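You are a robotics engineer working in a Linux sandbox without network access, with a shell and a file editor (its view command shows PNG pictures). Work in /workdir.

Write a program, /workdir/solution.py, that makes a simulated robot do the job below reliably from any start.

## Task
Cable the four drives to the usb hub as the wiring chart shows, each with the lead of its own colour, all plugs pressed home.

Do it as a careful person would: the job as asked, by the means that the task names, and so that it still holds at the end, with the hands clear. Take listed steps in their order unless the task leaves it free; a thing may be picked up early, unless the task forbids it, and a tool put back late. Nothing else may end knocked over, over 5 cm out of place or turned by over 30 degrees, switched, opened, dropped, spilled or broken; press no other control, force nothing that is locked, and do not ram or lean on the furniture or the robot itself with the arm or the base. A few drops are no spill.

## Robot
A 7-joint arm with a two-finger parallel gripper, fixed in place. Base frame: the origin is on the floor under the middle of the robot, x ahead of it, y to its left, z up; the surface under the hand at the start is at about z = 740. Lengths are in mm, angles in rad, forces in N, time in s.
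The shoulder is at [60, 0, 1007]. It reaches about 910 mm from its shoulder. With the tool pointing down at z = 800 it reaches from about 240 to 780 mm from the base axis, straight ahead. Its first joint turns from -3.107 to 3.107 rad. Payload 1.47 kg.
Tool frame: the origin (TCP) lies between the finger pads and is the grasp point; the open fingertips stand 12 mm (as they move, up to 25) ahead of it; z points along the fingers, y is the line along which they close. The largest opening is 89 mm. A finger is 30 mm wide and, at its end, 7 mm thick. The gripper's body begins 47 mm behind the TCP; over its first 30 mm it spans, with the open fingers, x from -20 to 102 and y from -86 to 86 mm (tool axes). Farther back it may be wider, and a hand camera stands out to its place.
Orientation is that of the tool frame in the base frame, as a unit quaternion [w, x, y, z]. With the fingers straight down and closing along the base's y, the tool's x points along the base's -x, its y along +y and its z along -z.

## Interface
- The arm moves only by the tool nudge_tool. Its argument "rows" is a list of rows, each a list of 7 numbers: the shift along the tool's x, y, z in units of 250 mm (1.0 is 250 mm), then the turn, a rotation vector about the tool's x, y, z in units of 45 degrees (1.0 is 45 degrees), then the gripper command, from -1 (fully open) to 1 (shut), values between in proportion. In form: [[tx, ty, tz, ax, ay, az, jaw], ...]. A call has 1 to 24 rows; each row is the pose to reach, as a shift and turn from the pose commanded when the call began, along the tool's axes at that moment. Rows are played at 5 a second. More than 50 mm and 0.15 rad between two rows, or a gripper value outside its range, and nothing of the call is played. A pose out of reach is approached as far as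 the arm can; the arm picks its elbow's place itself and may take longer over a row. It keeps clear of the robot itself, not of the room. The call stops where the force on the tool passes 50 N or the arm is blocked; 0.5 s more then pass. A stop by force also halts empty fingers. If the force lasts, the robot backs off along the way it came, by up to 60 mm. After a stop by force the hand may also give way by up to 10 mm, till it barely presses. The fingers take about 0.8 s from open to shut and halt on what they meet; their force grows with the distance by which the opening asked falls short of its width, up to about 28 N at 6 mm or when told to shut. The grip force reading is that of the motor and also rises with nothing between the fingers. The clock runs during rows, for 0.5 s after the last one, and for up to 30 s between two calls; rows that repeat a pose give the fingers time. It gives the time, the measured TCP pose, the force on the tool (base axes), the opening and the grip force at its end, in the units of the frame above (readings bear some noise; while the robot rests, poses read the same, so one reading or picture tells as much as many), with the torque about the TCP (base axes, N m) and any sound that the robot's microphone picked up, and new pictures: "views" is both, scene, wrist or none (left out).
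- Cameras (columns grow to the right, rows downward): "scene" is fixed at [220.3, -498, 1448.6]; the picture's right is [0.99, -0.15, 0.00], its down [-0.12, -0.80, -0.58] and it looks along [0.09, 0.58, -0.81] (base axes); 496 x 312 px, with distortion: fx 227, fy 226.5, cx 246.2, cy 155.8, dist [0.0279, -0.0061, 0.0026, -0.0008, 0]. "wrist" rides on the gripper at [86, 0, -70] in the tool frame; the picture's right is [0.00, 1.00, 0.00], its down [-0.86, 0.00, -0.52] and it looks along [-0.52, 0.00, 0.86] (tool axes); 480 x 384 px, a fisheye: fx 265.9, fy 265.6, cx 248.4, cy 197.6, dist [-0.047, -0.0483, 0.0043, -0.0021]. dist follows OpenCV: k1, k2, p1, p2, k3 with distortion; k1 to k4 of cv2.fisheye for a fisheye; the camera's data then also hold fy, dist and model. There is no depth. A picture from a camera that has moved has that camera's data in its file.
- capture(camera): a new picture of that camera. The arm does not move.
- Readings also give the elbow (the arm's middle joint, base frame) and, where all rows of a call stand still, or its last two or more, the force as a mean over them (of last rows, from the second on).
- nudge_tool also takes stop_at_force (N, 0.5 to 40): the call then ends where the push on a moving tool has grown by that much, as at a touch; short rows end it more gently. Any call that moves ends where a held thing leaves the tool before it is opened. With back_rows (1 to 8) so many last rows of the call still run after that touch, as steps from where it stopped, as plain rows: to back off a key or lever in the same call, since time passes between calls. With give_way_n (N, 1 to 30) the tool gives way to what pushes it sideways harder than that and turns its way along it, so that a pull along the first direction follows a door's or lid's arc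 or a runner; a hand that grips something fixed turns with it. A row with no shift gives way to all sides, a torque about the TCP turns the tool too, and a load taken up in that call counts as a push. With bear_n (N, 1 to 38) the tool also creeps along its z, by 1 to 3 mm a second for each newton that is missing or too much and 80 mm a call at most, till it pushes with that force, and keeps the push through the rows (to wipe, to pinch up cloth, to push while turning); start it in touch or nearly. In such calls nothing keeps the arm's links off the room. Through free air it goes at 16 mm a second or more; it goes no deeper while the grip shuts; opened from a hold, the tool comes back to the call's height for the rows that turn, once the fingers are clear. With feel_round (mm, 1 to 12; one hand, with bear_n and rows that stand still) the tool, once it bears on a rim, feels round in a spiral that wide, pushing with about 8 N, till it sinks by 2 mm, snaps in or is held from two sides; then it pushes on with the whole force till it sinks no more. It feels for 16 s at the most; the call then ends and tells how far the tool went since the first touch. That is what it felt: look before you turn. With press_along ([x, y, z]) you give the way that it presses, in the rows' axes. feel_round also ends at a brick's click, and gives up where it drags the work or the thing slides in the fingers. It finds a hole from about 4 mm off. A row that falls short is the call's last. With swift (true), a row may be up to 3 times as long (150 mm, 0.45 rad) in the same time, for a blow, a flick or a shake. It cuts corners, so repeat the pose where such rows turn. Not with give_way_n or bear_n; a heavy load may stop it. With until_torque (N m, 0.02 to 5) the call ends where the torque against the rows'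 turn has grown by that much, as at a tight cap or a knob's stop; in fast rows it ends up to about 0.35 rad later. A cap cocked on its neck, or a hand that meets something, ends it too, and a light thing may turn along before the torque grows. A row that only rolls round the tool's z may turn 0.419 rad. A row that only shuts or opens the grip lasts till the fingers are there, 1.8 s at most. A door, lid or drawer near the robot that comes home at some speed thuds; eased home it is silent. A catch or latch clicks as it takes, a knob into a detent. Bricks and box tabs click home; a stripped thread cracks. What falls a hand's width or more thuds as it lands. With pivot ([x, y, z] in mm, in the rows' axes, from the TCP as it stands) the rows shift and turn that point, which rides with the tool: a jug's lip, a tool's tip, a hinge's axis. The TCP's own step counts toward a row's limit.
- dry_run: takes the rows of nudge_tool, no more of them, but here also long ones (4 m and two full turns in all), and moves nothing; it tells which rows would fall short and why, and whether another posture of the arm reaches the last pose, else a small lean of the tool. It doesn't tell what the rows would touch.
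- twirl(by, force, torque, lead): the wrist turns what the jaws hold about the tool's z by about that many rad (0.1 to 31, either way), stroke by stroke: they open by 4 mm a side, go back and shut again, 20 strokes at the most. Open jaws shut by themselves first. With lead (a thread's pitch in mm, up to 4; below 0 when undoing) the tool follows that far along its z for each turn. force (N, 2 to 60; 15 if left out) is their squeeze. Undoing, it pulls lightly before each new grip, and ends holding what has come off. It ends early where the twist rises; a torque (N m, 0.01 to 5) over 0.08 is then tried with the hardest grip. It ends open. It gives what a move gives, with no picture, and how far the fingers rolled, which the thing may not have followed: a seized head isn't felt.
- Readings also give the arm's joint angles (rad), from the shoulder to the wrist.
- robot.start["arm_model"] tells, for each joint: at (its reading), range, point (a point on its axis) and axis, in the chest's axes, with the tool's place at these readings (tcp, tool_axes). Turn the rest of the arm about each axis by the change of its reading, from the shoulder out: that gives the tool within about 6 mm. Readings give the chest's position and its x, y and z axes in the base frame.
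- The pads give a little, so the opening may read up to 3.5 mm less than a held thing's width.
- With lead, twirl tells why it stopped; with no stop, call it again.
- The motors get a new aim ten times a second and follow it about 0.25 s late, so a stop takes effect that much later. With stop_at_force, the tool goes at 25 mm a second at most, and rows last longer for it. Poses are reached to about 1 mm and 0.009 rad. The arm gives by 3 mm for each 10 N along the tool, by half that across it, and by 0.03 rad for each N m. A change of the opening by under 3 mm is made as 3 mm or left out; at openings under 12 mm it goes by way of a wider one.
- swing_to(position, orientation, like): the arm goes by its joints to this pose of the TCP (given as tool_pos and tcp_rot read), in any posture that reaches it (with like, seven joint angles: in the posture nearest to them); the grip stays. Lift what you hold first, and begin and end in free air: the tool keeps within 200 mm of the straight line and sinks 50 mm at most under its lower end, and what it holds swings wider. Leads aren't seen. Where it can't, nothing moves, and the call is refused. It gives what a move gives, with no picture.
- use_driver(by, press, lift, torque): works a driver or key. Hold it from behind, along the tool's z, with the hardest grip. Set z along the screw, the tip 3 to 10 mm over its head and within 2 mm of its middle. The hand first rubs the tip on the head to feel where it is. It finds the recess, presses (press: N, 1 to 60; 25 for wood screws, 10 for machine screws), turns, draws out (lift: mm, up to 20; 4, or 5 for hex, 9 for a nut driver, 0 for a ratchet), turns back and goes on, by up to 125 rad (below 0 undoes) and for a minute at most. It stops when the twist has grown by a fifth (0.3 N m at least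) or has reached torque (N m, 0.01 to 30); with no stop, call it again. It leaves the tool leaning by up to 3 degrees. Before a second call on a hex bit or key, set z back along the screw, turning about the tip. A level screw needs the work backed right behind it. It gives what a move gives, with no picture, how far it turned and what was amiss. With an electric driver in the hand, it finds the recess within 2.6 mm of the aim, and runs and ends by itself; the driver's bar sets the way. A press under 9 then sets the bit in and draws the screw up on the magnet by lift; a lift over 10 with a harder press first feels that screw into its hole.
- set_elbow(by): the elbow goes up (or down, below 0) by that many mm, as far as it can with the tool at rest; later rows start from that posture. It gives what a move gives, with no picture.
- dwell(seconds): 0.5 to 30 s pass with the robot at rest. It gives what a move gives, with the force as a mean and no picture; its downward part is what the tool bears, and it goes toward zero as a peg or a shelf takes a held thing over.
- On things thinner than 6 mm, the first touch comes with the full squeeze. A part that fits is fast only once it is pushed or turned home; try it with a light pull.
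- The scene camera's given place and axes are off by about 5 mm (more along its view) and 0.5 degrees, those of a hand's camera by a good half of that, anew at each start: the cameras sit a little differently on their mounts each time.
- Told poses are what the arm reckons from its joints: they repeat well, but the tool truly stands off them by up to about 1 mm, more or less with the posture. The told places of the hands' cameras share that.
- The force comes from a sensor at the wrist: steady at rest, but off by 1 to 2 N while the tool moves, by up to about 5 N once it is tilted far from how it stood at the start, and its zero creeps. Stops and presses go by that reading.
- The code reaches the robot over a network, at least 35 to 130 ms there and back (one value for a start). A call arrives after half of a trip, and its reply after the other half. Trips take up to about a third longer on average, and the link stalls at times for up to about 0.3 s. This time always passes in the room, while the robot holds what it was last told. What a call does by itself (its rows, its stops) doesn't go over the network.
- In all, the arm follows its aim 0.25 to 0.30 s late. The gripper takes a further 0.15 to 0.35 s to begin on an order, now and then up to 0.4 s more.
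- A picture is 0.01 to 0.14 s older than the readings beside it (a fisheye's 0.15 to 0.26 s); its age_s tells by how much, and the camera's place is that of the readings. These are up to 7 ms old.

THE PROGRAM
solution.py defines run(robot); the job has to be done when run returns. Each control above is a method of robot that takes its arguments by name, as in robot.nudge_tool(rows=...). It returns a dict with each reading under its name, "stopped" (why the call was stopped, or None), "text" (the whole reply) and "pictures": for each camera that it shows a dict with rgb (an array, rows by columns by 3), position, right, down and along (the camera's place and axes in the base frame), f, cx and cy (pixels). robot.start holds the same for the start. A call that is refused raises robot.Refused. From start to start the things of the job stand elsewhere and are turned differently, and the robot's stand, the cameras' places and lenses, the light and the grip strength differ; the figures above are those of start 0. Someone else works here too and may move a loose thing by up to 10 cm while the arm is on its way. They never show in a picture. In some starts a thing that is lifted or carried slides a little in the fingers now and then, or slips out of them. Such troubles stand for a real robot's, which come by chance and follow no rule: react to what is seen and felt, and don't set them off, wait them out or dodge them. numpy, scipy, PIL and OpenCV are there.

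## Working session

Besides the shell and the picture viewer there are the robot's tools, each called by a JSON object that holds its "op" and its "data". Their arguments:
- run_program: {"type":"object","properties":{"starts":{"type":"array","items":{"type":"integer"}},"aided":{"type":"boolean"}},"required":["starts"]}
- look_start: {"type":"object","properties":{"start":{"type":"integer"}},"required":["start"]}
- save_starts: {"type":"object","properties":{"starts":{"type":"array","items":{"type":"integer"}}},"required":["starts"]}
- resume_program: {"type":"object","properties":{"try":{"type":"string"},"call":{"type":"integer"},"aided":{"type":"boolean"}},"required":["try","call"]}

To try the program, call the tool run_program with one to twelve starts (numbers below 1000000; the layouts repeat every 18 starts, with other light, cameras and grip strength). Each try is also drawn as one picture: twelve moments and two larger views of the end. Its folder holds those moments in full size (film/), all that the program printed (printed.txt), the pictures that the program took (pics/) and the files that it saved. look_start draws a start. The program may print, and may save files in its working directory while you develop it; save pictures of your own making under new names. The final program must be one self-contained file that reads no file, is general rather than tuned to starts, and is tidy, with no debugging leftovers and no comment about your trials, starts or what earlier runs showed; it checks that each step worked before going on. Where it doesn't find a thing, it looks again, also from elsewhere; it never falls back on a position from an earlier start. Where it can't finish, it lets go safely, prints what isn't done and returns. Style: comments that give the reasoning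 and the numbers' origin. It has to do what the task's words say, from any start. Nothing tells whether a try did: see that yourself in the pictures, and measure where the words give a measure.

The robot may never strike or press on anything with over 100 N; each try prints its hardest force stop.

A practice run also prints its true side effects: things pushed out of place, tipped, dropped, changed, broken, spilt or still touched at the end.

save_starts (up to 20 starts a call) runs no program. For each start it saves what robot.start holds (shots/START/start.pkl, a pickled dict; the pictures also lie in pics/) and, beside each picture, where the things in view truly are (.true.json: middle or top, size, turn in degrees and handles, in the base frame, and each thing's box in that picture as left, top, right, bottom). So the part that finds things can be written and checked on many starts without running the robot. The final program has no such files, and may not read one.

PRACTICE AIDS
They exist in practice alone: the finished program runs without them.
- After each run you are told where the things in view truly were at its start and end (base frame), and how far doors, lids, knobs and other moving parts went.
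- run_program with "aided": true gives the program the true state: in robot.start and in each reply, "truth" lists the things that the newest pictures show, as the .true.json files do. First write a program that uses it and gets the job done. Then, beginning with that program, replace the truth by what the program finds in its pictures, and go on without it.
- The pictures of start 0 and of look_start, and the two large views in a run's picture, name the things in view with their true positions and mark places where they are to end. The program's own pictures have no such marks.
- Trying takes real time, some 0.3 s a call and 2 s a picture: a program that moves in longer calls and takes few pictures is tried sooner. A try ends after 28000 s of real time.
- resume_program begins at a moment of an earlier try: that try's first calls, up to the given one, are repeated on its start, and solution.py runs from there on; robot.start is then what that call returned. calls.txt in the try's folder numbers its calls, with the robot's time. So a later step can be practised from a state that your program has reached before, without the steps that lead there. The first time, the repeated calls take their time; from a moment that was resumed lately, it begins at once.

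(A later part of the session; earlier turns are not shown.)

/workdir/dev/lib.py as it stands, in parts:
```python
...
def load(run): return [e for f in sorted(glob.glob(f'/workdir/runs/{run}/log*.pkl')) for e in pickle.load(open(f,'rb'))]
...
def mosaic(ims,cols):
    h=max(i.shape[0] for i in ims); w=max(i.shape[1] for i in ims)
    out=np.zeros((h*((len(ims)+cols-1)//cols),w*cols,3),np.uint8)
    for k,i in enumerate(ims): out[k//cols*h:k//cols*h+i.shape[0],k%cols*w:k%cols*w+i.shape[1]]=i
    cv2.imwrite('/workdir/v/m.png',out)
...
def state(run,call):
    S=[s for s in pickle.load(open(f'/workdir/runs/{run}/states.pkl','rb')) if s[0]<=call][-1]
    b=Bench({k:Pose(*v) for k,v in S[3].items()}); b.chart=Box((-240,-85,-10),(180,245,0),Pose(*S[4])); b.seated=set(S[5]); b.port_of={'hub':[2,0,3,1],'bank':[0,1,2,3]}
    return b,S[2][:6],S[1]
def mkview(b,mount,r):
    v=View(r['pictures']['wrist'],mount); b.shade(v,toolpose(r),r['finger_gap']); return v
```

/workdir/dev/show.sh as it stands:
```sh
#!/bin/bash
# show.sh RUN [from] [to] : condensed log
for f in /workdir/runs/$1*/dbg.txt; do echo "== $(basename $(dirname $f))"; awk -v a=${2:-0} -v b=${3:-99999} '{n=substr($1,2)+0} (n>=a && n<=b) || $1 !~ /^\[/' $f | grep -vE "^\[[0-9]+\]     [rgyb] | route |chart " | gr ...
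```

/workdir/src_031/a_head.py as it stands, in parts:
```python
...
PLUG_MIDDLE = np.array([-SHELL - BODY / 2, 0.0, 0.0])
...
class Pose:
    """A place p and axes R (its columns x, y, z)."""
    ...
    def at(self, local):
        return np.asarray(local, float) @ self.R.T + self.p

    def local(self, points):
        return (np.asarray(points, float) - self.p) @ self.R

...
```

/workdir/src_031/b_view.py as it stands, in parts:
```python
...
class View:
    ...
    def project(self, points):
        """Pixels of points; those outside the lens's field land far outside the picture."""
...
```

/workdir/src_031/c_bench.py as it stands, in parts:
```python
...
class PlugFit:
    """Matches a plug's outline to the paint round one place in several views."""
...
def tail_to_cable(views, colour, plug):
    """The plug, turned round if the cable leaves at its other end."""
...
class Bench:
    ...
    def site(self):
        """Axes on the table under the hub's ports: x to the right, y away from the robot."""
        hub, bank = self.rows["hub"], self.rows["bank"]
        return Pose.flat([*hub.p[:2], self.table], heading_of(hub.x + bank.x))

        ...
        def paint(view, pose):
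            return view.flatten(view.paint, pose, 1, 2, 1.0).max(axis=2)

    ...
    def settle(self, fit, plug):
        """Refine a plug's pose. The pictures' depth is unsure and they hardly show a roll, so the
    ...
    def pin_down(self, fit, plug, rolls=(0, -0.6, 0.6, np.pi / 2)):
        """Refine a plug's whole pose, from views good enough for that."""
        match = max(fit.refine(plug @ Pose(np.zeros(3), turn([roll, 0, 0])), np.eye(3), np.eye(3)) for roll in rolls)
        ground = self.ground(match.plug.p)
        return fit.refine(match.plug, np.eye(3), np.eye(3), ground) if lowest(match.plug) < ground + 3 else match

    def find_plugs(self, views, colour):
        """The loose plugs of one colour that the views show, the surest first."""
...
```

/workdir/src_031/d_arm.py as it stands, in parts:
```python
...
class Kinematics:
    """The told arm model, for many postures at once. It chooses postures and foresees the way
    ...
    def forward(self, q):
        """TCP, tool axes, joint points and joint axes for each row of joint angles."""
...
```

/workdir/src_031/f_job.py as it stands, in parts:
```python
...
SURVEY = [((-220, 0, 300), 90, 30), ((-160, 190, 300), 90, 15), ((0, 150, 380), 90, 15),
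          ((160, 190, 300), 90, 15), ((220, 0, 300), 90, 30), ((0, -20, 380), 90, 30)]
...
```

```bash
cd /workdir && W=190 dev/show.sh 031_start30 660 1010 | head -120; ls runs/031_start30
```

```text
== 031_start30
[668] SURVEY t 1099.7 hub [290.2 364.9 787.8] -43.0 bank [391.2 467.1 829.8] ['bb', 'bh', 'rb', 'rh', 'yb', 'yh']
[668] DO green hub N58/4a0 direct 4.2 way -1
[675] close 0.92 dip-0 roll0
[677] close 0.93 dip-0 roll0
[679] close 0.92 dip-0 roll0
[681] touched [-0. 0. -1.9]
[684] close 0.93 dip-0 roll0
[686] gripped 6.1 
[686] entries [(1.2, [0.0, 0.0, 85.0]), (2.3, [-0.0, -14.0, 85.0]), (8.4, [8.0, 14.0, 85.0])]
[693] elbow [1.7 -0.6 -0.4 1.9 -0.4 1.3 0.5] [1.2 -0.5 -0.1 1.9 -0.2 1.2 0.3]
[696] elbow [1.1 -0.6 -0.4 2. -0.2 1.1 -0.1] [0.5 -0.5 -0.1 2. 0.2 1.1 -0.4]
[699] elbow [0.7 -0.2 -0.3 1.6 0.2 1.6 -1.2] [0.3 -0.2 -0. 1.6 0.3 1.6 -1.3]
[706] elbow [0.7 0. 0.5 2.2 -0.6 1.2 -0.9] [1.2 0. -0. 2.2 -0.6 1.2 -0.9]
[708] peck 0 0 9 -0.48 0.48
[711] touch [-0.5 0.3 -1.1] free [2.9 0.8 1.4]
[713] 12 sink 0.4 [0.6 -2.2 11.8] 6.1 False
[714] twist 0.12
[717] 12 sink 2.3 [0.3 -0.3 12.8] 6.1 False
[718] 22 sink 2.5 [0.2 -2.3 20.7] 6.1 False
[720] 32 sink 9.5 [-0.5 -0.3 21.2] 6.1 True
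[741] SURVEY t 1237.9 hub [290.4 365. 787.8] -43.2 bank [391.6 467.1 829.8] ['bb', 'bh', 'gh', 'rb', 'rh', 'yb', 'yh']
[753] inspected 2 (0.63, 'dip-8 roll0')
[753] DO green Stage B0/4a0 direct -7.5 way 0
[756] close 0.65 dip-8 roll0
[758] close 0.63 dip-8 roll0
[760] close 0.62 dip-8 roll0
[762] touched [0.4 0.5 -1. ]
[766] close 0.64 dip-8 roll0
[769] gripped 16.0 
[774] PULL [-0.1 -4.5 -2.6] stopped in row 5: the force on the tool changed by as much as was asked; the commanded pose now lies on the row's line, as far along as the tool got [-54.2 94.9 2
[782] TROUBLE a move ended early (stopped in row 5: the force on the tool changed by as much as was asked; the commanded pose now lies on the row's line, as far along as the tool got) 
[804] searched hub [-3.7 17.2 0. ] 17
[804] SURVEY t 1362.4 hub [298.7 380.6 787.8] -30.6 bank [391.4 467.3 829.8] ['bb', 'bh', 'gh', 'rb', 'rh', 'yb', 'yh']
[811] inspected 2 (0.76, 'dip-1 roll89')
[811] DO green Stage B40/7a3 direct -3.7 way 0
[824] close 0.8 dip-1 roll89
[826] close 0.73 dip-1 roll89
[828] close 0.74 dip-1 roll89
[830] touched [0.5 0.3 -1.2]
[834] close 0.67 dip-1 roll89
[838] gripped 8.8 
[865] searched hub [36.2 -6.4 0. ] 15
[865] SURVEY t 1459.9 hub [327. 356.4 787.8] -36.7 bank [391.7 467. 829.8] ['bb', 'bh', 'gh', 'rb', 'rh', 'yb', 'yh']
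[873] inspected 2 (0.71, 'dip0 roll73')
[873] DO green Fetch - fetch way 0
[873] FETCH green 1.4 [214.4 -5. 63.9] [207. 4.3 102. ]
[904] SURVEY t 1539.4 hub [326.7 356.7 787.8] -36.7 bank [391.5 467. 829.8] ['bb', 'bh', 'gh', 'rb', 'rh', 'yb', 'yh']
[913] inspected 2 (0.78, 'dip-0 roll0')
[913] DO green Stage B30/4b0 direct 1.7 way 0
[918] close 0.6 dip-0 roll0
[920] close 0.63 dip-0 roll0
[922] close 0.55 dip-0 roll0
[924] touched [0.2 0.4 -1.2]
[928] close 0.51 dip-0 roll0
[932] gripped 2.9 
[932] TROUBLE the fingers are 3 mm apart, not 16 mm as on a plug 
[944] elbow [0.4 -0.5 0.4 2.6 0.3 0.7 -0.1] [0.8 -0.4 0. 2.6 0. 0.6 0.1]
[957] SURVEY t 1627.6 hub [326.9 356.6 787.8] -36.9 bank [391.3 467.4 829.8] ['bb', 'bh', 'gh', 'rb', 'rh', 'yb', 'yh']
[966] inspected 2 (0.79, 'dip-0 roll33')
[966] DO green Fetch - fetch way 0
[966] FETCH green 2.3 [185.6 8.8 39.4] [208.4 88.3 102. ]
[973] TROUBLE the green cable was missed 
[996] SURVEY t 1696.4 hub [326.7 356.6 787.8] -36.7 bank [391.6 466.7 829.8] ['bb', 'bh', 'gh', 'rb', 'rh', 'yb', 'yh']
[1006] inspected 2 (0.79, 'dip5 roll-12')
[1006] DO green bank N58/4a0 direct -9.9 way -1
calls.txt
dbg.txt
film
film.png
log_00.pkl
log_01.pkl
log_02.pkl
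log_03.pkl
pics
printed.txt
solution.py
start.pkl
states.pkl
trace.txt
```

```bash
cd /workdir && head -c 600 runs/031_start30/trace.txt; echo; awk '{n=substr($1,2)+0} (n>=768 && n<=790) || (n>=836 && n<=852)' runs/031_start30/trace.txt | cut -c1-220; grep -E "^\[(76|77|78|83|84|85)[0-9]\]" runs/031_start30/dbg.txt | cut -c1-220; cat dev/devtail.py | head -120
```

```text
2 swing t=4.0 p=[307.7, 382.4, 984.7] F=[0.2, -0.6, 0.8] T=[0.05, 0.04, 0.03] gap=88.8 q=[1.0, -0.3, 0.1, 2.4, -0.1, 0.7, 0.3]  
4 swing t=5.8 p=[377.0, 391.7, 1007.4] F=[0.1, -1.3, 1.1] T=[0.08, 0.06, 0.07] gap=88.8 q=[0.9, -0.3, 0.0, 2.5, -0.0, 0.3, 0.1]  
5 swing t=7.2 p=[445.9, 400.5, 1029.8] F=[0.7, -2.3, 1.6] T=[0.05, 0.18, 0.24] gap=88.8 q=[0.8, -0.1, 0.0, 2.5, -0.1, -0.2, 0.1]  
7 swing t=8.9 p=[376.8, 458.2, 1079.4] F=[0.7, -2.2, 1.6] T=[0.09, 0.18, 0.23] gap=88.8 q=[0.7, -0.2, 0.2, 2.3, -0.5, 0.1, 0.6]  
9 swing t=10.8 p=[359.2, 485.2, 1056.9] F=[-0.5, -2.7, 1.6] T=[0.08, 0.05, 0.11]
[760]   close 0.62 dip-8 roll0
[762]   touched [ 0.4  0.5 -1. ]
[766]   close 0.64 dip-8 roll0
[769]   gripped 16.0 
[770]   route [[-96.0, 105.0, 233.0], [166.0, 53.0, 183.0]] [12 19] 21 [655.]
[774]   PULL [-0.1 -4.5 -2.6] stopped in row 5: the force on the tool changed by as much as was asked; the commanded pose now lies on the row's line, as far along as the tool got [-54.2  94.9 212.8]
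[782] TROUBLE a move ended early (stopped in row 5: the force on the tool changed by as much as was asked; the commanded pose now lies on the row's line, as far along as the tool got) 
[830]   touched [ 0.5  0.3 -1.2]
[834]   close 0.67 dip-1 roll89
[838]   gripped 8.8 


# ---- dev only
import pickle, time, traceback
np.set_printoptions(precision=1, suppress=True, linewidth=200, legacy='1.25') if np.__version__[0]=='2' else np.set_printoptions(precision=1, suppress=True, linewidth=200)
LOG = []; STATES = []; TRUTH = []
def DBG(*a): print(f'[{SPY.n}]', *a, file=OUT, flush=True)
def DBG2(*a): pass
def DBG_SHOT(): SPY.capture(camera='wrist')
def DBG_PLUG(plug, c, back=1):
    T = [t for n, r in LOG[-back:] for t in r.get('truth') or [] if t['name'] == COLOURS[c] + ' usb plug']; m = plug.at([-22, 0, 0])
    s = f"dip{np.degrees(np.arcsin(-plug.x[2])):.0f} roll{np.degrees(np.arcsin(plug.y[2])):.0f}"
    if not T: return s
    t = min(T, key=lambda t: np.linalg.norm(t['centre'] - m))
    return f"err{(m - t['centre']) @ plug.R} tdip{90 - t['tilt']} " + s
def DBG_HELD(near, c):
    if 'truth' not in SPY.start: return ''
    T = [t for t in SPY.capture(camera='wrist').get('truth') or [] if t['name'] == COLOURS[c] + ' usb plug']
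    if not T: return ''
    t = min(T, key=lambda t: np.linalg.norm(t['centre'] - near.p)); return f"true{near.local(t['centre']) + [22,0,0]} tilt{t['tilt']} yaw{(t['yaw']-np.degrees(heading_of(near.y))+90)%180-90:.0f}"
def DBG_SURVEY(job, views):
    b = job.bench; STATES.append((SPY.n, len(LOG), job.mount, {k: (r.p, r.R) for k, r in b.rows.items()}, (b.chart.pose.p, b.chart.pose.R), set(b.seated), b.port_of))
    DBG('SURVEY t', SPY.last['clock'], 'hub', b.rows['hub'].at([0, HUB_MIDDLE, 0]), round(np.degrees(heading_of(b.rows['hub'].x)), 1), 'bank', b.rows['bank'].at([0, BANK_MIDDLE, 0]), sorted(COLOURS[c][0] + n[0] for c, n in b.seated))
    for c in range(4):
        if b.plugs[c]: DBG('   ', COLOURS[c][0], ' | '.join(f"{b.site.local(p.at(PLUG_MIDDLE)).round()} h{np.degrees(heading_of(p.x @ b.site.R)):.0f} {DBG_PLUG(p, c, 6)}" for p in b.plugs[c]))
class Spy:
    def __init__(s, robot): s.r = robot; s.start = robot.start; s.Refused = robot.Refused; s.last = robot.start; s.n = 0
    def __getattr__(s, name):
        def call(**kw):
            r = getattr(s.r, name)(**kw); s.n += 1
            if 'tool_pos' in r: s.last = r
            if name == 'capture':
                LOG.append((str(s.n), dict(r, **{k: s.last[k] for k in ('tool_pos', 'tcp_rot', 'finger_gap', 'joint angles')})))
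            else:
                TRACE.write(f"{s.n} {name[:5]} t={r.get('clock')} p={r.get('tool_pos')} F={r.get('force')} T={r.get('ft_torque')} gap={r.get('finger_gap')} q={np.round(r.get('joint angles',0),1).tolist()} {r.get('heard') or ''} {(r['stopped'] or '')[:70]}\n"); TRACE.flush()
            return r
        return call
_run = run
def run(robot):
    global SPY, TRACE, OUT
    pickle.dump(dict(robot.start), open('start.pkl', 'wb')); TRACE = open('trace.txt', 'w'); OUT = open('dbg.txt', 'w'); SPY = Spy(robot); t = time.time()
    try: _run(SPY)
    except Exception: DBG(traceback.format_exc()); print('CRASH')
    finally:
        [pickle.dump(LOG[k:k + 55], open(f'log_{k // 55:02d}.pkl', 'wb')) for k in range(0, len(LOG), 55)]; pickle.dump(STATES, open('states.pkl', 'wb')); TRACE.close(); print('real', round(time.time() - t), 'cpu', round(time.process_time()))
def DBG_CARRY(job, step):
    return
    r = SPY.capture(camera='scene'); LOG.pop(); s = job.bench.site
    DBG('  carry', s.local(job.arm.pose.p).round(), [(s.local(t['centre']).round().tolist(), t['tilt']) for t in r.get('truth') or [] if t['name'] == COLOURS[step.colour] + ' usb plug' and np.linalg.norm(t['centre'] - job.arm.pose.p) > 80])
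```

View /workdir/runs/031_start30/film.png

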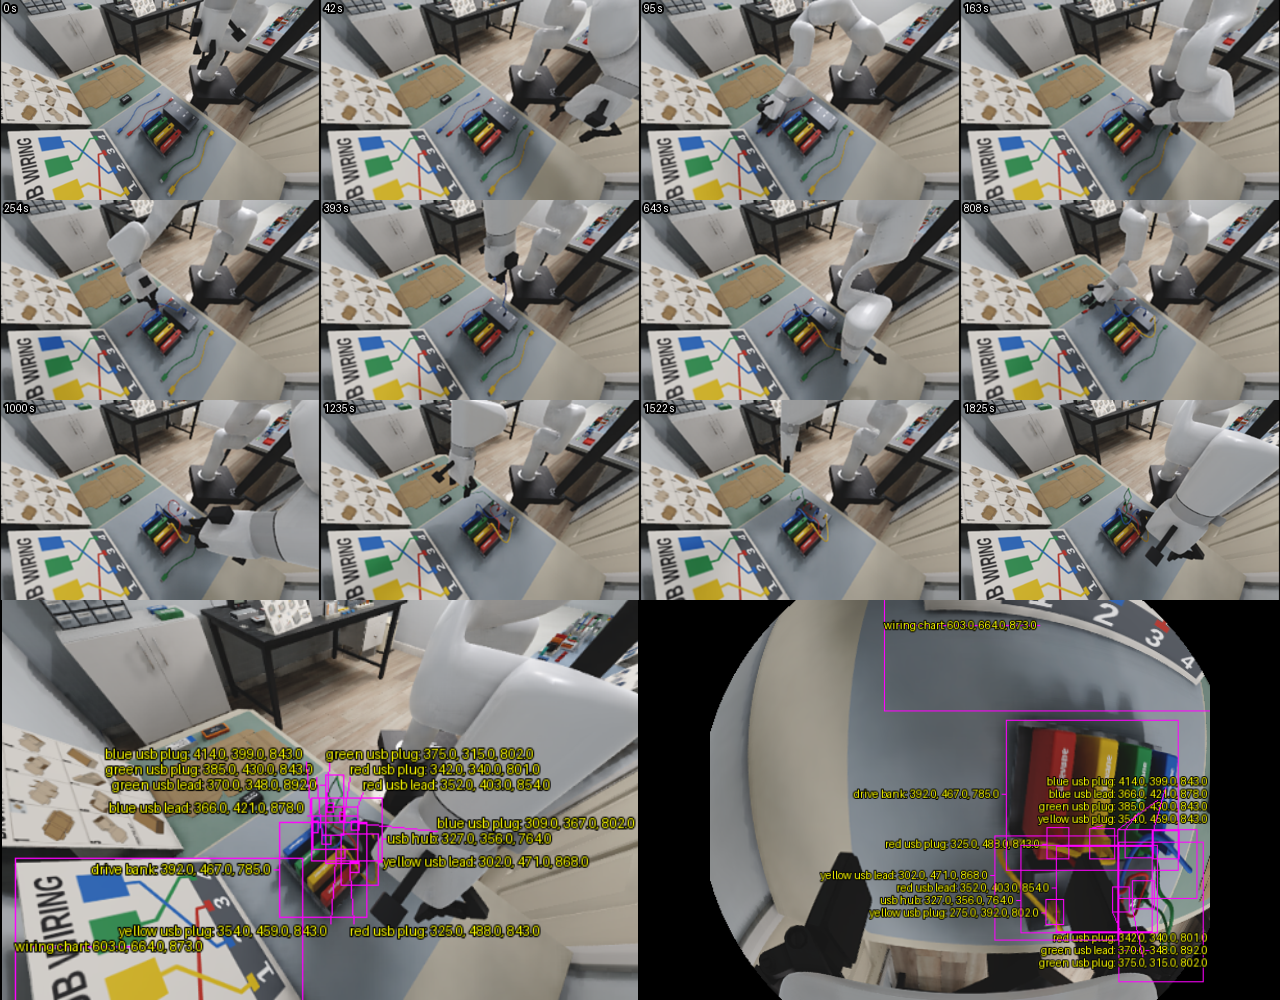

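```bash
cd /workdir && awk '($1>=768 && $1<=786) || ($1>=836 && $1<=852)' runs/031_start30/trace.txt | sed -E 's/T=\[[^]]*\] //; s/q=\[[^]]*\]//' | cut -c1-200; grep -E "^\[(74|75|80|81|86|87)[0-9]\]" runs/031_start30/dbg.txt | cut -c1-220; cat dev/sv.py | head -30; cat dev/pics.py
```

```text
768 nudge t=1277.2 p=[511.6, 151.3, 767.3] F=[-1.4, -0.4, 0.6] gap=27.5   
769 nudge t=1278.8 p=[511.6, 151.7, 766.7] F=[-1.0, -0.2, 1.4] gap=16.0   
770 nudge t=1281.0 p=[512.6, 149.9, 796.7] F=[-1.4, -0.5, 0.4] gap=16.0   
771 nudge t=1286.3 p=[456.6, 237.7, 840.8] F=[-1.4, -0.7, 0.6] gap=16.0   
772 nudge t=1291.5 p=[401.6, 326.2, 884.8] F=[-1.2, -0.7, 0.8] gap=16.0   
773 nudge t=1296.6 p=[345.8, 415.2, 928.7] F=[-1.3, -1.8, -0.1] gap=16.0   
774 nudge t=1300.5 p=[314.1, 467.7, 952.6] F=[-0.1, -4.5, -2.6] gap=16.0   stopped in row 5: the force on the tool changed by as much as was aske
775 nudge t=1303.7 p=[345.2, 415.9, 931.1] F=[-1.9, -0.7, 0.4] gap=16.0   
776 nudge t=1305.9 p=[346.3, 414.5, 961.0] F=[-1.9, -0.8, 0.4] gap=16.0   
777 nudge t=1310.1 p=[386.2, 349.4, 920.6] F=[-1.8, -0.7, 0.7] gap=16.0   
778 nudge t=1314.2 p=[428.2, 283.8, 877.7] F=[-1.9, -0.7, 0.7] gap=16.0   
779 nudge t=1318.4 p=[469.5, 218.1, 834.8] F=[-1.8, -0.5, 0.8] gap=16.0   
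780 nudge t=1322.6 p=[510.4, 152.0, 791.8] F=[-1.6, -0.5, 1.0] gap=16.0   
781 nudge t=1325.1 p=[510.4, 152.6, 768.1] F=[-2.0, -0.4, 1.4] gap=16.0   stopped in row 9: the force on the tool changed by as much as was aske
782 nudge t=1325.9 p=[510.6, 152.9, 769.2] F=[-1.9, -0.4, 1.0] gap=16.0   
784 nudge t=1327.4 p=[510.6, 152.8, 769.2] F=[-1.6, -0.6, 0.9] gap=22.1   
785 nudge t=1331.0 p=[514.7, 143.4, 838.7] F=[-1.4, -0.8, 0.8] gap=22.1   
786 nudge t=1331.8 p=[513.9, 142.8, 838.6] F=[-1.8, -0.8, 0.8] gap=22.1   
836 nudge t=1412.8 p=[468.2, 285.0, 768.7] F=[-1.4, -1.2, 0.4] gap=20.8   
837 nudge t=1413.6 p=[468.2, 284.9, 768.7] F=[-1.3, -1.1, 0.2] gap=20.8   
838 nudge t=1415.0 p=[468.3, 284.6, 768.7] F=[-1.3, -1.2, 0.1] gap=8.8   
839 nudge t=1417.2 p=[474.7, 287.6, 797.6] F=[-1.3, -1.3, -0.2] gap=8.8   
840 nudge t=1420.7 p=[502.0, 242.0, 799.6] F=[-0.7, 1.4, 0.3] gap=9.1   
841 nudge t=1422.3 p=[514.0, 223.8, 801.1] F=[-3.3, 5.2, 0.7] gap=8.8   
842 nudge t=1424.1 p=[527.0, 201.3, 801.8] F=[-3.6, 6.4, 0.9] gap=9.1   
843 nudge t=1426.7 p=[526.0, 203.6, 778.4] F=[-0.8, 3.2, 1.5] gap=9.1   stopped in row 9: the force on the tool changed by as much as was aske
844 nudge t=1427.5 p=[526.4, 203.6, 780.1] F=[-0.7, 2.8, 1.2] gap=9.1   
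845 nudge t=1428.9 p=[527.5, 201.7, 779.5] F=[0.9, 1.5, 1.2] gap=22.1   
846 nudge t=1432.3 p=[505.6, 219.6, 843.7] F=[1.6, 0.6, 0.6] gap=22.1   
847 nudge t=1433.9 p=[505.9, 218.6, 843.3] F=[1.6, 0.5, 0.7] gap=22.1   
848 nudge t=1439.8 p=[506.5, 218.3, 975.0] F=[1.8, 0.6, 0.8] gap=22.1  thud 
849 swing t=1442.0 p=[476.4, 215.1, 955.8] F=[-0.3, -1.1, 1.1] gap=22.1   
850 swing t=1444.0 p=[446.1, 211.8, 936.5] F=[-0.6, -1.3, 1.5] gap=22.1   
851 nudge t=1445.8 p=[446.2, 211.9, 936.6] F=[-0.5, -1.3, 1.6] gap=88.8   
[741] SURVEY t 1237.9 hub [290.4 365.  787.8] -43.2 bank [391.6 467.1 829.8] ['bb', 'bh', 'gh', 'rb', 'rh', 'yb', 'yh']
[741]     g [301.   7.   9.] h165 dip-26 roll0
[741]   route [[255.0, -54.0, 182.0], [317.0, -71.0, 85.0]] [ 7 19] 9 [144.]
[749]   route [[307.0, -4.0, 116.0], [299.0, 16.0, 74.0]] [10 14] 19 [86.]
[753]   inspected 2 (0.63, 'dip-8 roll0')
[753] DO green Stage B0/4a0 direct -7.5 way 0
[756]   close 0.65 dip-8 roll0
[758]   close 0.63 dip-8 roll0
[804]   searched hub [-3.7 17.2  0. ] 17
[804] SURVEY t 1362.4 hub [298.7 380.6 787.8] -30.6 bank [391.4 467.3 829.8] ['bb', 'bh', 'gh', 'rb', 'rh', 'yb', 'yh']
[804]     g [196.  10.   9.] h-57 dip-3 roll87
[807]   route [[257.0, -50.0, 121.0], [184.0, -97.0, 83.0]] [ 6 17] 9 [181.]
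[811]   inspected 2 (0.76, 'dip-1 roll89')
[811] DO green Stage B40/7a3 direct -3.7 way 0
[812]   route [[185.0, -55.0, 168.0], [193.0, 59.0, 111.0]] [ 5 19] 11 [184.]
[865]   searched hub [36.2 -6.4  0. ] 15
[865] SURVEY t 1459.9 hub [327.  356.4 787.8] -36.7 bank [391.7 467.  829.8] ['bb', 'bh', 'gh', 'rb', 'rh', 'yb', 'yh']
[865]     g [244.  22.   9.] h-23 dip3 roll87
[868]   route [[266.0, -8.0, 54.0], [263.0, -22.0, 61.0]] [ 9 19] 21 [65.]
[873]   inspected 2 (0.71, 'dip0 roll73')
[873] DO green Fetch - fetch way 0
[873] FETCH green 1.4 [214.4  -5.   63.9] [207.    4.3 102. ]
# sv.py cols scale RUN:call:side ... : the survey picture nearest to the given side (l, r, L, R = far, c)
exec(open('/workdir/dev/lib.py').read())
ims=[]; cache={}
for spec in sys.argv[3:]:
    run,call,sides=spec.split(':'); run=run if 'start' in run else run.replace('_','_start')
    L=cache.setdefault(run,None) or load(run); cache[run]=L; b,mount,k=state(run,int(call))
    for s in sides:
        w=b.site.at({'l':(-220,0,300),'r':(220,0,300),'L':(-160,190,300),'R':(160,190,300),'c':(0,-20,380),'C':(0,150,380)}[s])
        n,r=min(L[k-6:k],key=lambda e:np.linalg.norm(e[1]['pictures']['wrist']['position']-w))
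        im=cv2.resize(np.ascontiguousarray(r['pictures']['wrist']['rgb'][:300,20:470,::-1]),None,fx=float(sys.argv[2]),fy=float(sys.argv[2]),interpolation=cv2.INTER_CUBIC)
        cv2.putText(im,run[9:]+':'+call,(5,20),0,0.6,(0,0,255),2); ims.append(im)
mosaic(ims,int(sys.argv[1]))
# pics.py scale cols crop RUN:n,n RUN:n ...
exec(open('/workdir/dev/lib.py').read())
sc,cols=float(sys.argv[1]),int(sys.argv[2]); crop=[int(v) for v in sys.argv[3].split(',')] if sys.argv[3]!='-' else None; ims=[]
for spec in sys.argv[4:]:
    run,ns=spec.split(':'); L=load(run)
    for n in ns.split(','):
        a,b=(n.split('-')*2)[:2]
        for k,r in L:
            if int(a)<=int(k)<=int(b):
                im=np.ascontiguousarray(list(r['pictures'].values())[0]['rgb'][:,:,::-1])
                if crop: im=im[crop[1]:crop[3],crop[0]:crop[2]]
                im=cv2.resize(im,None,fx=sc,fy=sc,interpolation=cv2.INTER_CUBIC); cv2.putText(im,run[9:]+':'+k,(5,20),0,0.6,(0,0,255),2); ims.append(im)
mosaic(ims,cols)
```

```bash
cd /workdir && export OMP_NUM_THREADS=1; python3 dev/sv.py 3 1.3 031_30:741:rRc 031_30:804:rRc; ls -t v | head -3; grep -n "def mosaic" -A8 dev/lib.py
```

```text
m.png
wrist1.png
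wrist0.png
13:def mosaic(ims,cols):
14-    h=max(i.shape[0] for i in ims); w=max(i.shape[1] for i in ims)
15-    out=np.zeros((h*((len(ims)+cols-1)//cols),w*cols,3),np.uint8)
16-    for k,i in enumerate(ims): out[k//cols*h:k//cols*h+i.shape[0],k%cols*w:k%cols*w+i.shape[1]]=i
17-    cv2.imwrite('/workdir/v/m.png',out)
18-def things(L):
19-    T={}
20-    for n,r in L:
21-        for t in r.get('truth',[]): T[t['name']]=t
```

View /workdir/v/m.png

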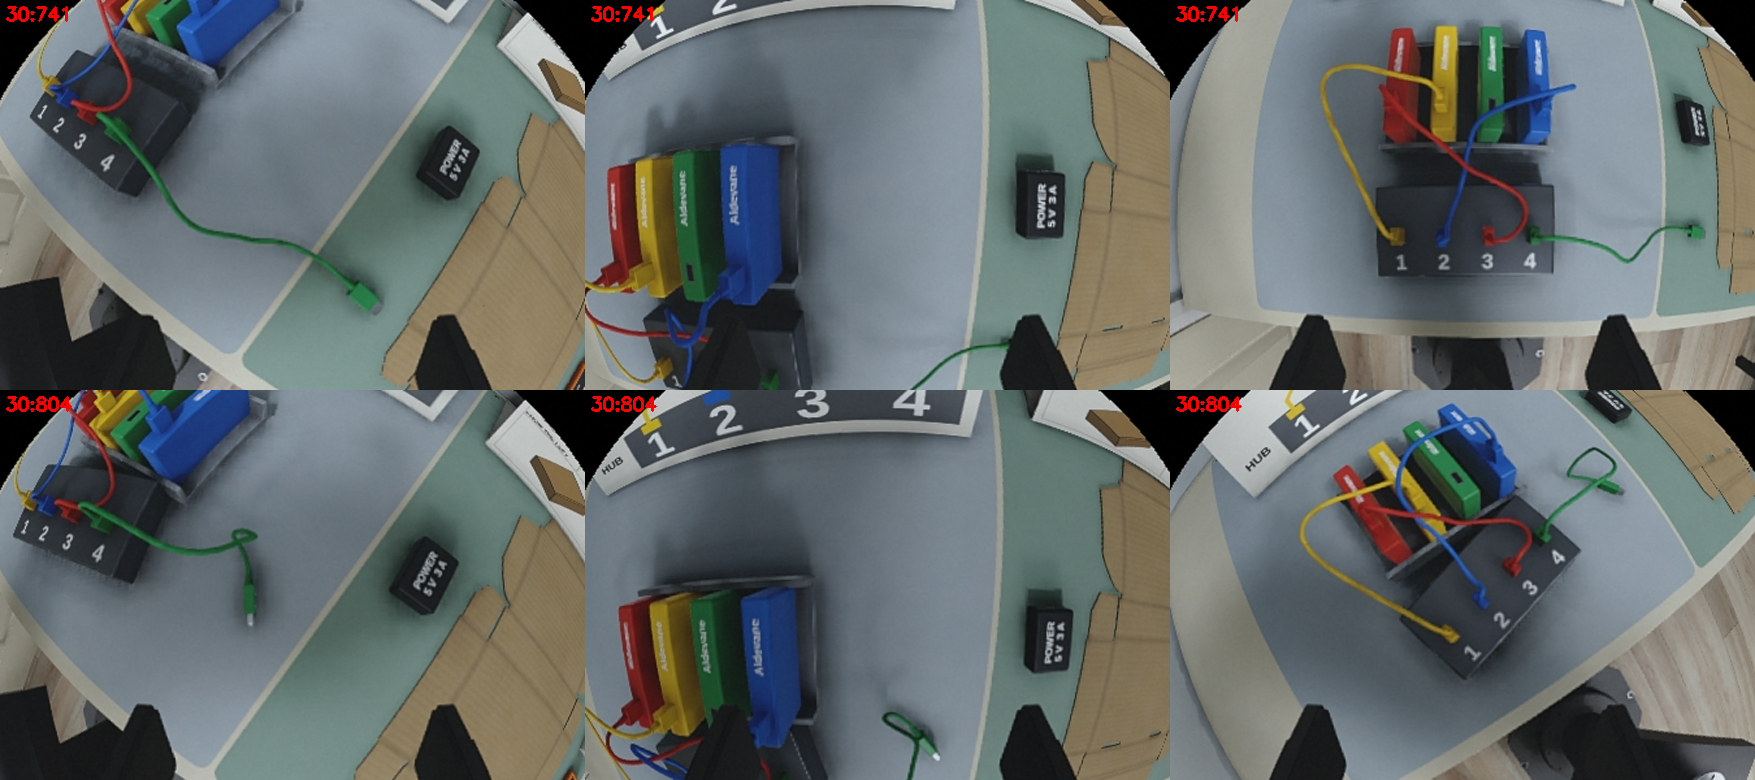

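```bash
cd /workdir && cat dev/lib.py; cat dev/fake.py; ls dev
```

```text
import glob,pickle,time,sys
for f in sorted(glob.glob('/workdir/src/*.py')): exec(compile(open(f).read(),f,'exec'))
np.set_printoptions(precision=1,suppress=True,linewidth=200,legacy='1.25')
def load(run): return [e for f in sorted(glob.glob(f'/workdir/runs/{run}/log*.pkl')) for e in pickle.load(open(f,'rb'))]
def draw_box(im,v,b,col,sc=1):
    c=b.corners()
    for i in range(8):
        for k in (1,2,4):
            if not i&k:
                p=v.project(np.linspace(c[i],c[i|k],12)); p=p[p[:,0]>-500]
                if len(p)>1: cv2.polylines(im,[(((p+.5)*sc-.5)*16).astype(np.int32)],False,col,1,cv2.LINE_AA,4)
def big(v,sc): return cv2.resize(np.ascontiguousarray(v.rgb[:,:,::-1]),None,fx=sc,fy=sc,interpolation=cv2.INTER_CUBIC)
def mosaic(ims,cols):
    h=max(i.shape[0] for i in ims); w=max(i.shape[1] for i in ims)
    out=np.zeros((h*((len(ims)+cols-1)//cols),w*cols,3),np.uint8)
    for k,i in enumerate(ims): out[k//cols*h:k//cols*h+i.shape[0],k%cols*w:k%cols*w+i.shape[1]]=i
    cv2.imwrite('/workdir/v/m.png',out)
def things(L):
    T={}
    for n,r in L:
        for t in r.get('truth',[]): T[t['name']]=t
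    return T
def tpose(t): return Pose.flat([*t['centre'][:2],740],np.radians(t['yaw']))
VERB=False
def DBG(*a):
    if VERB: print(*a)
def toolpose(r): w,*xyz=r['tcp_rot']; return Pose(r['tool_pos'],Rotation.from_quat([*xyz,w]).as_matrix())
def perr(plug,truth,c):
    T=[t for t in truth if t['name']==COLOURS[c]+' usb plug']; m=plug.at([-22,0,0])
    t=min(T,key=lambda t:np.linalg.norm(t['centre']-m))
    return f"{COLOURS[c][0]} d{m-t['centre']} yaw{(np.degrees(heading_of(plug.y))-t['yaw']+90)%180-90:.0f} dip{np.degrees(np.arcsin(-plug.x[2])):.0f}/{90-t['tilt']} roll{np.degrees(np.arcsin(plug.y[2])):.0f}"
def DBG2(*a): DBG(*a)
def state(run,call):
    S=[s for s in pickle.load(open(f'/workdir/runs/{run}/states.pkl','rb')) if s[0]<=call][-1]
    b=Bench({k:Pose(*v) for k,v in S[3].items()}); b.chart=Box((-240,-85,-10),(180,245,0),Pose(*S[4])); b.seated=set(S[5]); b.port_of={'hub':[2,0,3,1],'bank':[0,1,2,3]}
    return b,S[2][:6],S[1]
def mkview(b,mount,r):
    v=View(r['pictures']['wrist'],mount); b.shade(v,toolpose(r),r['finger_gap']); return v
# smoke test: replays a survey, then runs advance() against a kinematic dummy
exec(open('/workdir/dev/lib.py').read())
for spec in sys.argv[1:]:
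    run_,call=spec.split(':'); call=int(call); L=load(run_); b,mount,k=state(run_,call); VERB=False
    V=[mkview(b,mount,r) for n,r in L[k-6:k]]; b.note_prints(V); b.update(V,0); VERB=True
    class R: start=pickle.load(open(f'runs/{run_}/start.pkl','rb'))
    j=Job(R); j.bench=b; j.planner=Planner(j.kinematics,b); t=time.time(); s=j.choose()
    print('=>',spec,COLOURS[s.colour],s.name,s.hold,round(s.cost,1),None if s.away is None else s.away@b.site.R,round(time.time()-t,1))
    try:
        if s.plug:
            for h in [s.grasp]+j.planner.halts(s)+[s.goal]: print('   ',b.site.local(h.pose.p).round(),h.posture,round(h.cost,1))
        else: j.planner.fetching(s.colour)
    except Trouble as e: print(e)
    if s.name: t=time.time(); j.planner.entries(s.colour,s.goal.pose,b.port(s.colour,s.name)); print(round(time.time()-t,1))
base0.py
build.sh
crop.py
devtail.py
e1.py
e2.py
e3.py
e4.py
e5.py
e6.py
e7.py
e8.py
e9.py
ed.py
ev.py
fake.py
forces.py
ih.py
ih_data.py
lay18.py
lib.py
mos.py
pecks.py
pics.py
pk.py
porterr.py
porterr2.py
push.py
resume.py
rt.py
rt2.py
s1.py
seatz.py
show.sh
sum.sh
sv.py
t1.py
t10.py
t11.py
t12.py
t13.py
t14.py
t2.py
t20.py
t21.py
t3.py
t4.py
t5.py
t6.py
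t7.py
t8.py
t9.py
t_det.py
t_dip.py
t_dir.py
t_hub.py
t_over.py
t_roll.py
t_why.py
x.py
x1.py
x2.py
zoom.py
```

```bash
cd /workdir && export OMP_NUM_THREADS=1; cat > dev/t30.py <<'E'
exec(open('/workdir/dev/lib.py').read())
run_,call='031_start30',741
L=load(run_); b,mount,k=state(run_,call)
V=[mkview(b,mount,r) for n,r in L[k-6:k]]
VERB=True
P=b.find_plugs(V,2)
def flip(p): return Pose(p.at(2*PLUG_MIDDLE),p.R*[-1,-1,1])
p=P[0]; print(b.site.local(p.at(PLUG_MIDDLE)), p.x@b.site.R)
fit=PlugFit(V,2,p.at(PLUG_MIDDLE))
for q in (p,flip(p)):
    m=b.settle(fit,q); print(m.overlap,m.views,m.plug.x@b.site.R, tail_to_cable(V,2,m.plug).x@b.site.R)
near=[mkview(b,mount,r) for n,r in L[k:k+2]]
fit=PlugFit(near+V,2,p.at(PLUG_MIDDLE))
for q in (p,flip(p)):
    m=b.pin_down(fit,q); print(m.overlap,m.views,m.plug.x@b.site.R, tail_to_cable(near+V,2,m.plug).x@b.site.R)
ims=[]
for kind in range(3):
  for v in V+near:
    c=v.project(p.at(PLUG_MIDDLE)).astype(int)
    im=[v.rgb[:,:,::-1],np.repeat((v.paint[...,2]*255).astype(np.uint8)[...,None],3,2),np.repeat((v.cable[...,2]*255).astype(np.uint8)[...,None],3,2)][kind]
    im=cv2.getRectSubPix(np.ascontiguousarray(im),(70,70),(float(max(c[0],0)),float(max(c[1],0))))
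    ims.append(cv2.resize(im,None,fx=3,fy=3,interpolation=cv2.INTER_NEAREST))
mosaic(ims,8)
E
python3 dev/t30.py
```

```text
  plug? green [295.3   7.    0.7] 0.71 3
  plug? green [287.5  11.2  14.7] 0.66 3
[300.8   6.7   9.3] [-0.9  0.2  0.4]
0.7178330031660213 3 [-0.9  0.2  0.4] [-0.9  0.2  0.4]
0.7929267954055059 3 [ 1.  -0.1  0. ] [ 1.  -0.1  0. ]
0.6332122376980375 5 [-0.9  0.4  0.1] [ 0.9 -0.4 -0.1]
0.7904027267976627 5 [ 1.  -0.1 -0.1] [ 1.  -0.1 -0.1]
```

View /workdir/v/m.png

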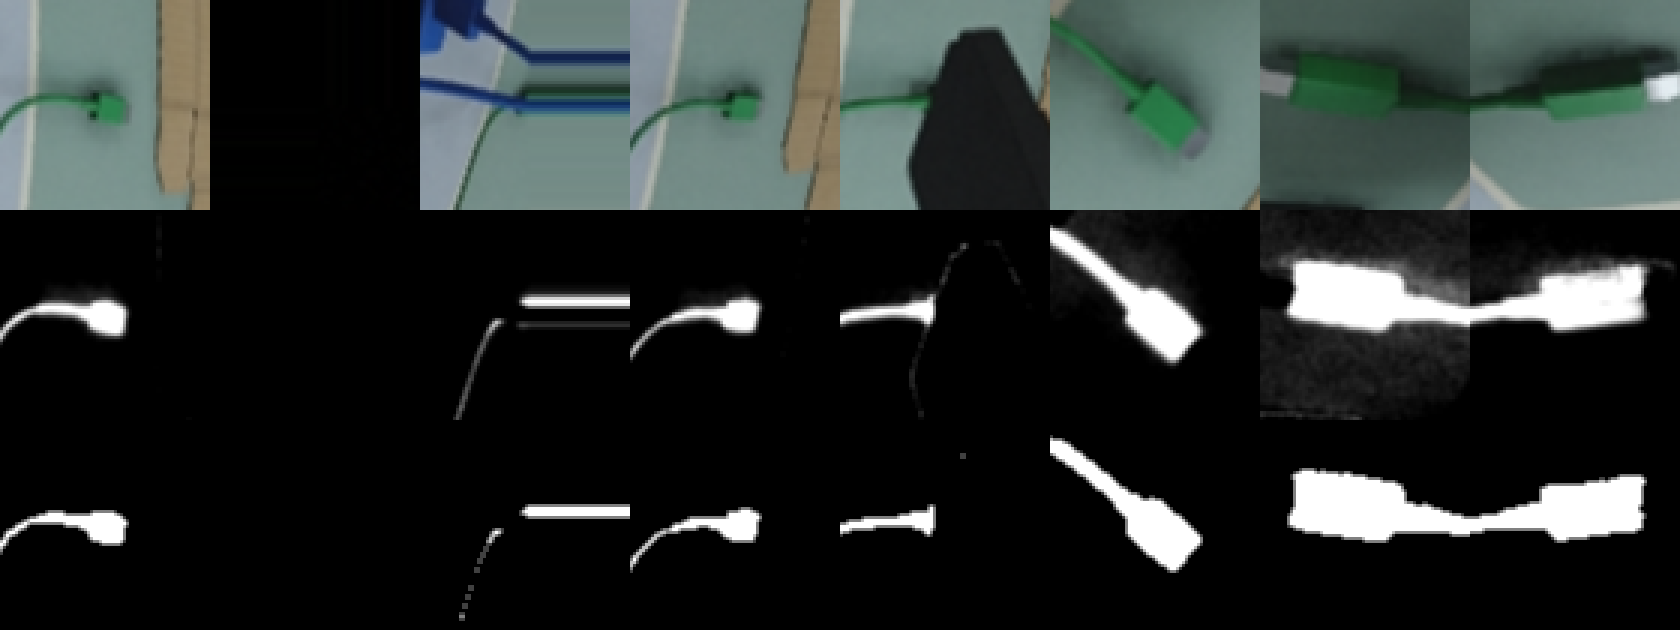

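```bash
cd /workdir && export OMP_NUM_THREADS=1; cat > dev/t31.py <<'E'
exec(open('/workdir/dev/lib.py').read())
import re,json
def trace(run):
    out=[]
    for l in open(f'/workdir/runs/{run}/trace.txt'):
        m=re.match(r'(\d+) (\w+) t=([\d.]+) p=(\[.*?\]) F=(\[.*?\]) T=(\[.*?\]) gap=([-\d.]+) q=(\[.*?\])(.*)',l)
        if m: out.append((int(m[1]),m[2],float(m[3]),*[np.array(json.loads(m[i])) for i in (4,5,6)],float(m[7]),np.array(json.loads(m[8])),m[9].strip()))
    return out
if __name__=='__main__':
  for run in sorted(glob.glob('/workdir/runs/031*')):
    run=run.split('/')[-1]; T=trace(run); K=Kinematics(pickle.load(open(f'/workdir/runs/{run}/start.pkl','rb')))
    R=K.forward(np.array([t[7] for t in T]))[1]; F=np.array([t[4] for t in T]); tm=np.array([t[2] for t in T]); gap=np.array([t[6] for t in T])
    Ft=np.einsum('nij,ni->nj',R,F); g=R[:,2,:]
    free=(gap>80)
    s=run
    for A in (np.c_[g,np.ones(len(T))],np.c_[g,np.ones(len(T)),tm/1000],np.c_[g,np.ones(len(T)),tm/1000,(tm/1000)**2,(tm/1000)**3]):
        M=np.linalg.lstsq(A[free],Ft[free],rcond=None)[0]; r=np.linalg.norm(Ft-A@M,axis=1)
        s+=f'  {np.percentile(r[free],[50,90,99]).round(2).tolist()}'
    print(s, 'raw',np.percentile(np.linalg.norm(F[free],axis=1),[50,99]))
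  print(M)
E
timeout 120 python3 dev/t31.py
```

```text
031_start18  [0.33, 0.58, 0.81]  [0.31, 0.56, 0.75]  [0.28, 0.52, 0.75] raw [0.5 0.9]
031_start19  [0.62, 1.0, 1.37]  [0.53, 0.91, 1.38]  [0.39, 0.8, 1.57] raw [1.4 2.3]
031_start23  [0.57, 1.04, 1.21]  [0.45, 0.83, 1.38]  [0.41, 0.82, 1.42] raw [0.6 1.5]
031_start24  [0.67, 1.1, 1.66]  [0.52, 1.0, 1.85]  [0.43, 0.93, 1.69] raw [1.  1.6]
031_start26  [0.44, 0.72, 0.99]  [0.37, 0.66, 0.97]  [0.37, 0.63, 0.96] raw [0.9 2.2]
031_start29  [0.77, 1.21, 1.55]  [0.55, 1.1, 1.58]  [0.49, 1.04, 1.41] raw [1.1 1.9]
031_start30  [0.9, 1.66, 2.4]  [0.83, 1.51, 2.19]  [0.72, 1.48, 2.23] raw [1.8 3.2]
031_start32  [0.41, 0.71, 0.96]  [0.37, 0.66, 0.94]  [0.35, 0.64, 0.94] raw [0.5 1.1]
031_start33  [0.35, 0.58, 0.89]  [0.32, 0.59, 0.86]  [0.3, 0.59, 0.81] raw [0.4 1. ]
031_start34  [0.33, 0.48, 0.74]  [0.3, 0.43, 0.63]  [0.28, 0.45, 0.64] raw [0.4 0.8]
031_start40  [0.52, 0.88, 1.11]  [0.46, 0.76, 1.09]  [0.4, 0.71, 1.09] raw [0.6 1.3]
031_start43  [0.44, 0.82, 1.14]  [0.42, 0.84, 1.1]  [0.41, 0.81, 1.09] raw [0.5 1.3]
[[-0.4 -0.5  0.5]
 [ 1.7 -1.1  1.2]
 [-0.2  0.3  1. ]
 [-0.2  0.3  0.8]
 [ 0.1  0.3  0.1]
 [-0.  -0.5 -0.3]
 [-0.   0.2  0.1]]
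```

```bash
cd /workdir && export OMP_NUM_THREADS=1; cat > dev/t32.py <<'E'
__name__='x'
exec(open('/workdir/dev/t31.py').read())
allp=[]
for run in sorted(glob.glob('/workdir/runs/03[01]*')):
    run=run.split('/')[-1]; T=trace(run); K=Kinematics(pickle.load(open(f'/workdir/runs/{run}/start.pkl','rb')))
    R=K.forward(np.array([t[7] for t in T]))[1]; F=np.array([t[4] for t in T]); tm=np.array([t[2] for t in T]); gap=np.array([t[6] for t in T]); N=np.array([t[0] for t in T])
    free=gap>80; A=np.c_[R.reshape(-1,9),np.ones(len(T)),tm/1000]
    M=np.linalg.lstsq(A[free],F[free],rcond=None)[0]; r=np.linalg.norm(F-A@M,axis=1)
    ev=[]
    for l in open(f'/workdir/runs/{run}/dbg.txt'):
        m=re.match(r'\[(\d+)\] +(gripped|peck|SURVEY|TROUBLE|DO|FETCH)(.*)',l)
        if m: ev.append((int(m[1]),m[2],m[3]))
    out=[]; hub=None; cur=None
    for i,(n,k,s) in enumerate(ev):
        if k=='DO': do=''.join(w[0] for w in s.split()[:2])
        if k in('gripped','FETCH'):
            end=ev[i+1][0]; sel=(N>n)&(N<=end)&(gap<18)
            if sel.any():
                F0=F[N<=n][-1]; cur=(n,do,np.linalg.norm(F[sel],axis=1).max(),np.linalg.norm(F[sel]-F0,axis=1).max(),r[sel].max())
        if k=='SURVEY':
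            v=[float(x) for x in re.findall(r'-?\d+\.?\d*',s)]; h=np.array([v[1],v[2],v[4]])
            if hub is not None and cur:
                d=h-hub; allp.append(cur[2:])
                if cur[2]>3.5 or np.abs(d).max()>2: out.append(f"{cur[0]}{cur[1]} raw{cur[2]:.1f} rel{cur[3]:.1f} mod{cur[4]:.1f} hub{np.hypot(*d[:2]):.0f}/{d[2]:.0f}")
            hub=h; cur=None
    print(run,np.percentile(r[free],[50,99]).round(2),' | '.join(out))
print(len(allp),np.percentile(allp,[50,90,97],axis=0))
E
timeout 200 python3 dev/t32.py | cut -c1-420
```

```text
030_start20 [0.3 0.8] 
030_start21 [0.2 0.8] 
030_start22 [0.4 1. ] 437yh raw1.0 rel2.1 mod0.6 hub4/0 | 647rb raw4.5 rel4.6 mod1.1 hub0/-0 | 775gh raw3.7 rel0.4 mod0.3 hub0/0 | 1517gS raw5.9 rel6.5 mod5.2 hub42/-25
030_start25 [0.3 0.7] 
030_start27 [0.4 0.8] 
030_start28 [0.4 0.8] 
030_start31 [0.2 0.7] 
030_start35 [0.2 0.8] 
031_start18 [0.3 0.6] 484rh raw4.1 rel4.0 mod3.9 hub0/0
031_start19 [0.5 0.9] 648rh raw4.2 rel4.0 mod3.8 hub0/0 | 724rb raw3.8 rel2.8 mod2.5 hub1/0
031_start23 [0.4 0.8] 
031_start24 [0.4 0.8] 695gh raw2.6 rel2.1 mod1.2 hub4/1
031_start26 [0.3 0.6] 
031_start29 [0.3 0.9] 
031_start30 [0.4 1. ] 82bh raw3.8 rel5.1 mod1.0 hub0/0 | 154bb raw5.2 rel8.1 mod1.2 hub0/-0 | 244bb raw6.2 rel7.3 mod1.4 hub1/0 | 310yb raw4.3 rel4.1 mod1.3 hub1/0 | 403yh raw5.3 rel7.0 mod3.8 hub1/0 | 505rh raw5.3 rel4.5 mod3.9 hub0/0 | 576rb raw4.6 rel0.9 mod3.4 hub0/0 | 686gh raw3.9 rel5.1 mod1.8 hub0/-0 | 769gS raw5.2 rel5.9 mod5.4 hub18/13 | 838gS raw7.4 rel8.0 mod7.9 hub37/-6 | 1027gb raw6.8 rel8.0 mod2.5 hub0/
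031_start32 [0.3 0.9] 418rh raw4.8 rel5.1 mod5.0 hub0/0
031_start33 [0.3 0.9] 
031_start34 [0.2 0.7] 
031_start40 [0.4 0.8] 
031_start43 [0.3 0.7] 743rb raw4.3 rel4.4 mod1.4 hub0/0
239 [[1.2 0.9 1. ]
 [3.  3.4 2. ]
 [5.1 5.8 3.8]]
```

```bash
cd /workdir && export OMP_NUM_THREADS=1; cat > dev/t33.py <<'E'
__name__='x'
exec(open('/workdir/dev/t31.py').read())
for run in sorted(glob.glob('/workdir/runs/031*'))[::2]+['/workdir/runs/030_start22']:
    run=run.split('/')[-1]; T=trace(run); K=Kinematics(pickle.load(open(f'/workdir/runs/{run}/start.pkl','rb')))
    R=K.forward(np.array([t[7] for t in T]))[1]; F=np.array([t[4] for t in T]); gap=np.array([t[6] for t in T]); N=np.array([t[0] for t in T])
    s=run
    for keep in (12,30):
        idle=collections.deque(maxlen=keep); zero=np.zeros(6); r=[]
        for i in range(len(T)):
            A=np.hstack([R[i],np.eye(3)]); r.append(np.linalg.norm(F[i]-A@zero))
            if gap[i]>80 and i+1<len(T) and N[i+1]>N[i]+1:
                idle.append((A,F[i])); a,f=zip(*idle); zero=np.linalg.lstsq(np.vstack(a),np.concatenate(f),rcond=0.05)[0]
        r=np.array(r); s+=f'  free{np.percentile(r[gap>80],[50,90,99]).round(2).tolist()} mid{np.percentile(r[(gap<80)&(gap>17)],[50,90]).round(2).tolist()} held{np.percentile(r[gap<17],[25,50,70]).round(2).tolist()}'
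    print(s)
E
timeout 200 python3 dev/t33.py; cat dev/ed.py; grep -h stopped runs/031*/trace.txt | sed -E 's/.*\] +([a-z ]*) stopped/\1 stopped/; s/row [0-9]+/row N/' | cut -c1-100 | sort | uniq -c | sort -rn | head
```

```text
031_start18  free[0.32, 0.53, 0.81] mid[0.41, 0.75] held[0.45, 0.85, 5.64]  free[0.32, 0.51, 0.81] mid[0.35, 0.59] held[0.38, 0.64, 5.83]
031_start23  free[0.41, 0.66, 0.96] mid[0.42, 0.84] held[0.47, 0.75, 4.15]  free[0.49, 0.75, 0.97] mid[0.53, 0.8] held[0.54, 0.78, 4.35]
031_start26  free[0.42, 0.9, 1.67] mid[0.65, 1.47] held[0.72, 1.53, 6.21]  free[0.42, 0.78, 1.67] mid[0.68, 1.43] held[0.69, 1.51, 6.3]
031_start30  free[0.72, 1.76, 5.07] mid[1.45, 5.14] held[1.72, 4.26, 6.05]  free[0.76, 1.67, 3.02] mid[1.51, 4.23] held[1.66, 4.0, 5.75]
031_start33  free[0.33, 0.73, 0.97] mid[0.41, 0.76] held[0.39, 0.68, 4.37]  free[0.34, 0.62, 0.89] mid[0.39, 0.73] held[0.35, 0.56, 4.46]
031_start40  free[0.4, 0.68, 0.89] mid[0.47, 0.85] held[0.47, 0.72, 1.64]  free[0.45, 0.71, 0.97] mid[0.5, 0.9] held[0.52, 0.8, 1.6]
030_start22  free[0.6, 1.26, 2.06] mid[1.05, 1.94] held[1.36, 4.4, 8.52]  free[0.58, 1.16, 1.89] mid[1.03, 1.9] held[1.34, 4.24, 8.45]
def sub(f,*pairs):
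    f='/workdir/src/'+f; s=open(f).read()
    for a,b in zip(pairs[::2],pairs[1::2]):
        assert a in s,(f,a); s=s.replace(a,b)
    open(f,'w').write(s)
def between(f,a,b,new):
    f='/workdir/src/'+f; s=open(f).read(); i=s.index(a); j=s.index(b,i) if b else len(s); open(f,'w').write(s[:i]+new+s[j:])
    256  stopped in row N: the force on the tool changed by as much as was aske
     14  stopped in row N: the force on the tool changed by as much as was ask
      8  stopped in row N: the held thing left the tool; the commanded pose is 
      2 snap stopped in row N: the force on the tool passed its limit at 50 N (the 
      1 thud stopped in row N: the held thing left the tool; the commanded pose is 
      1 snap stopped in row N: the force on the tool passed its limit at 51 N (the 
```

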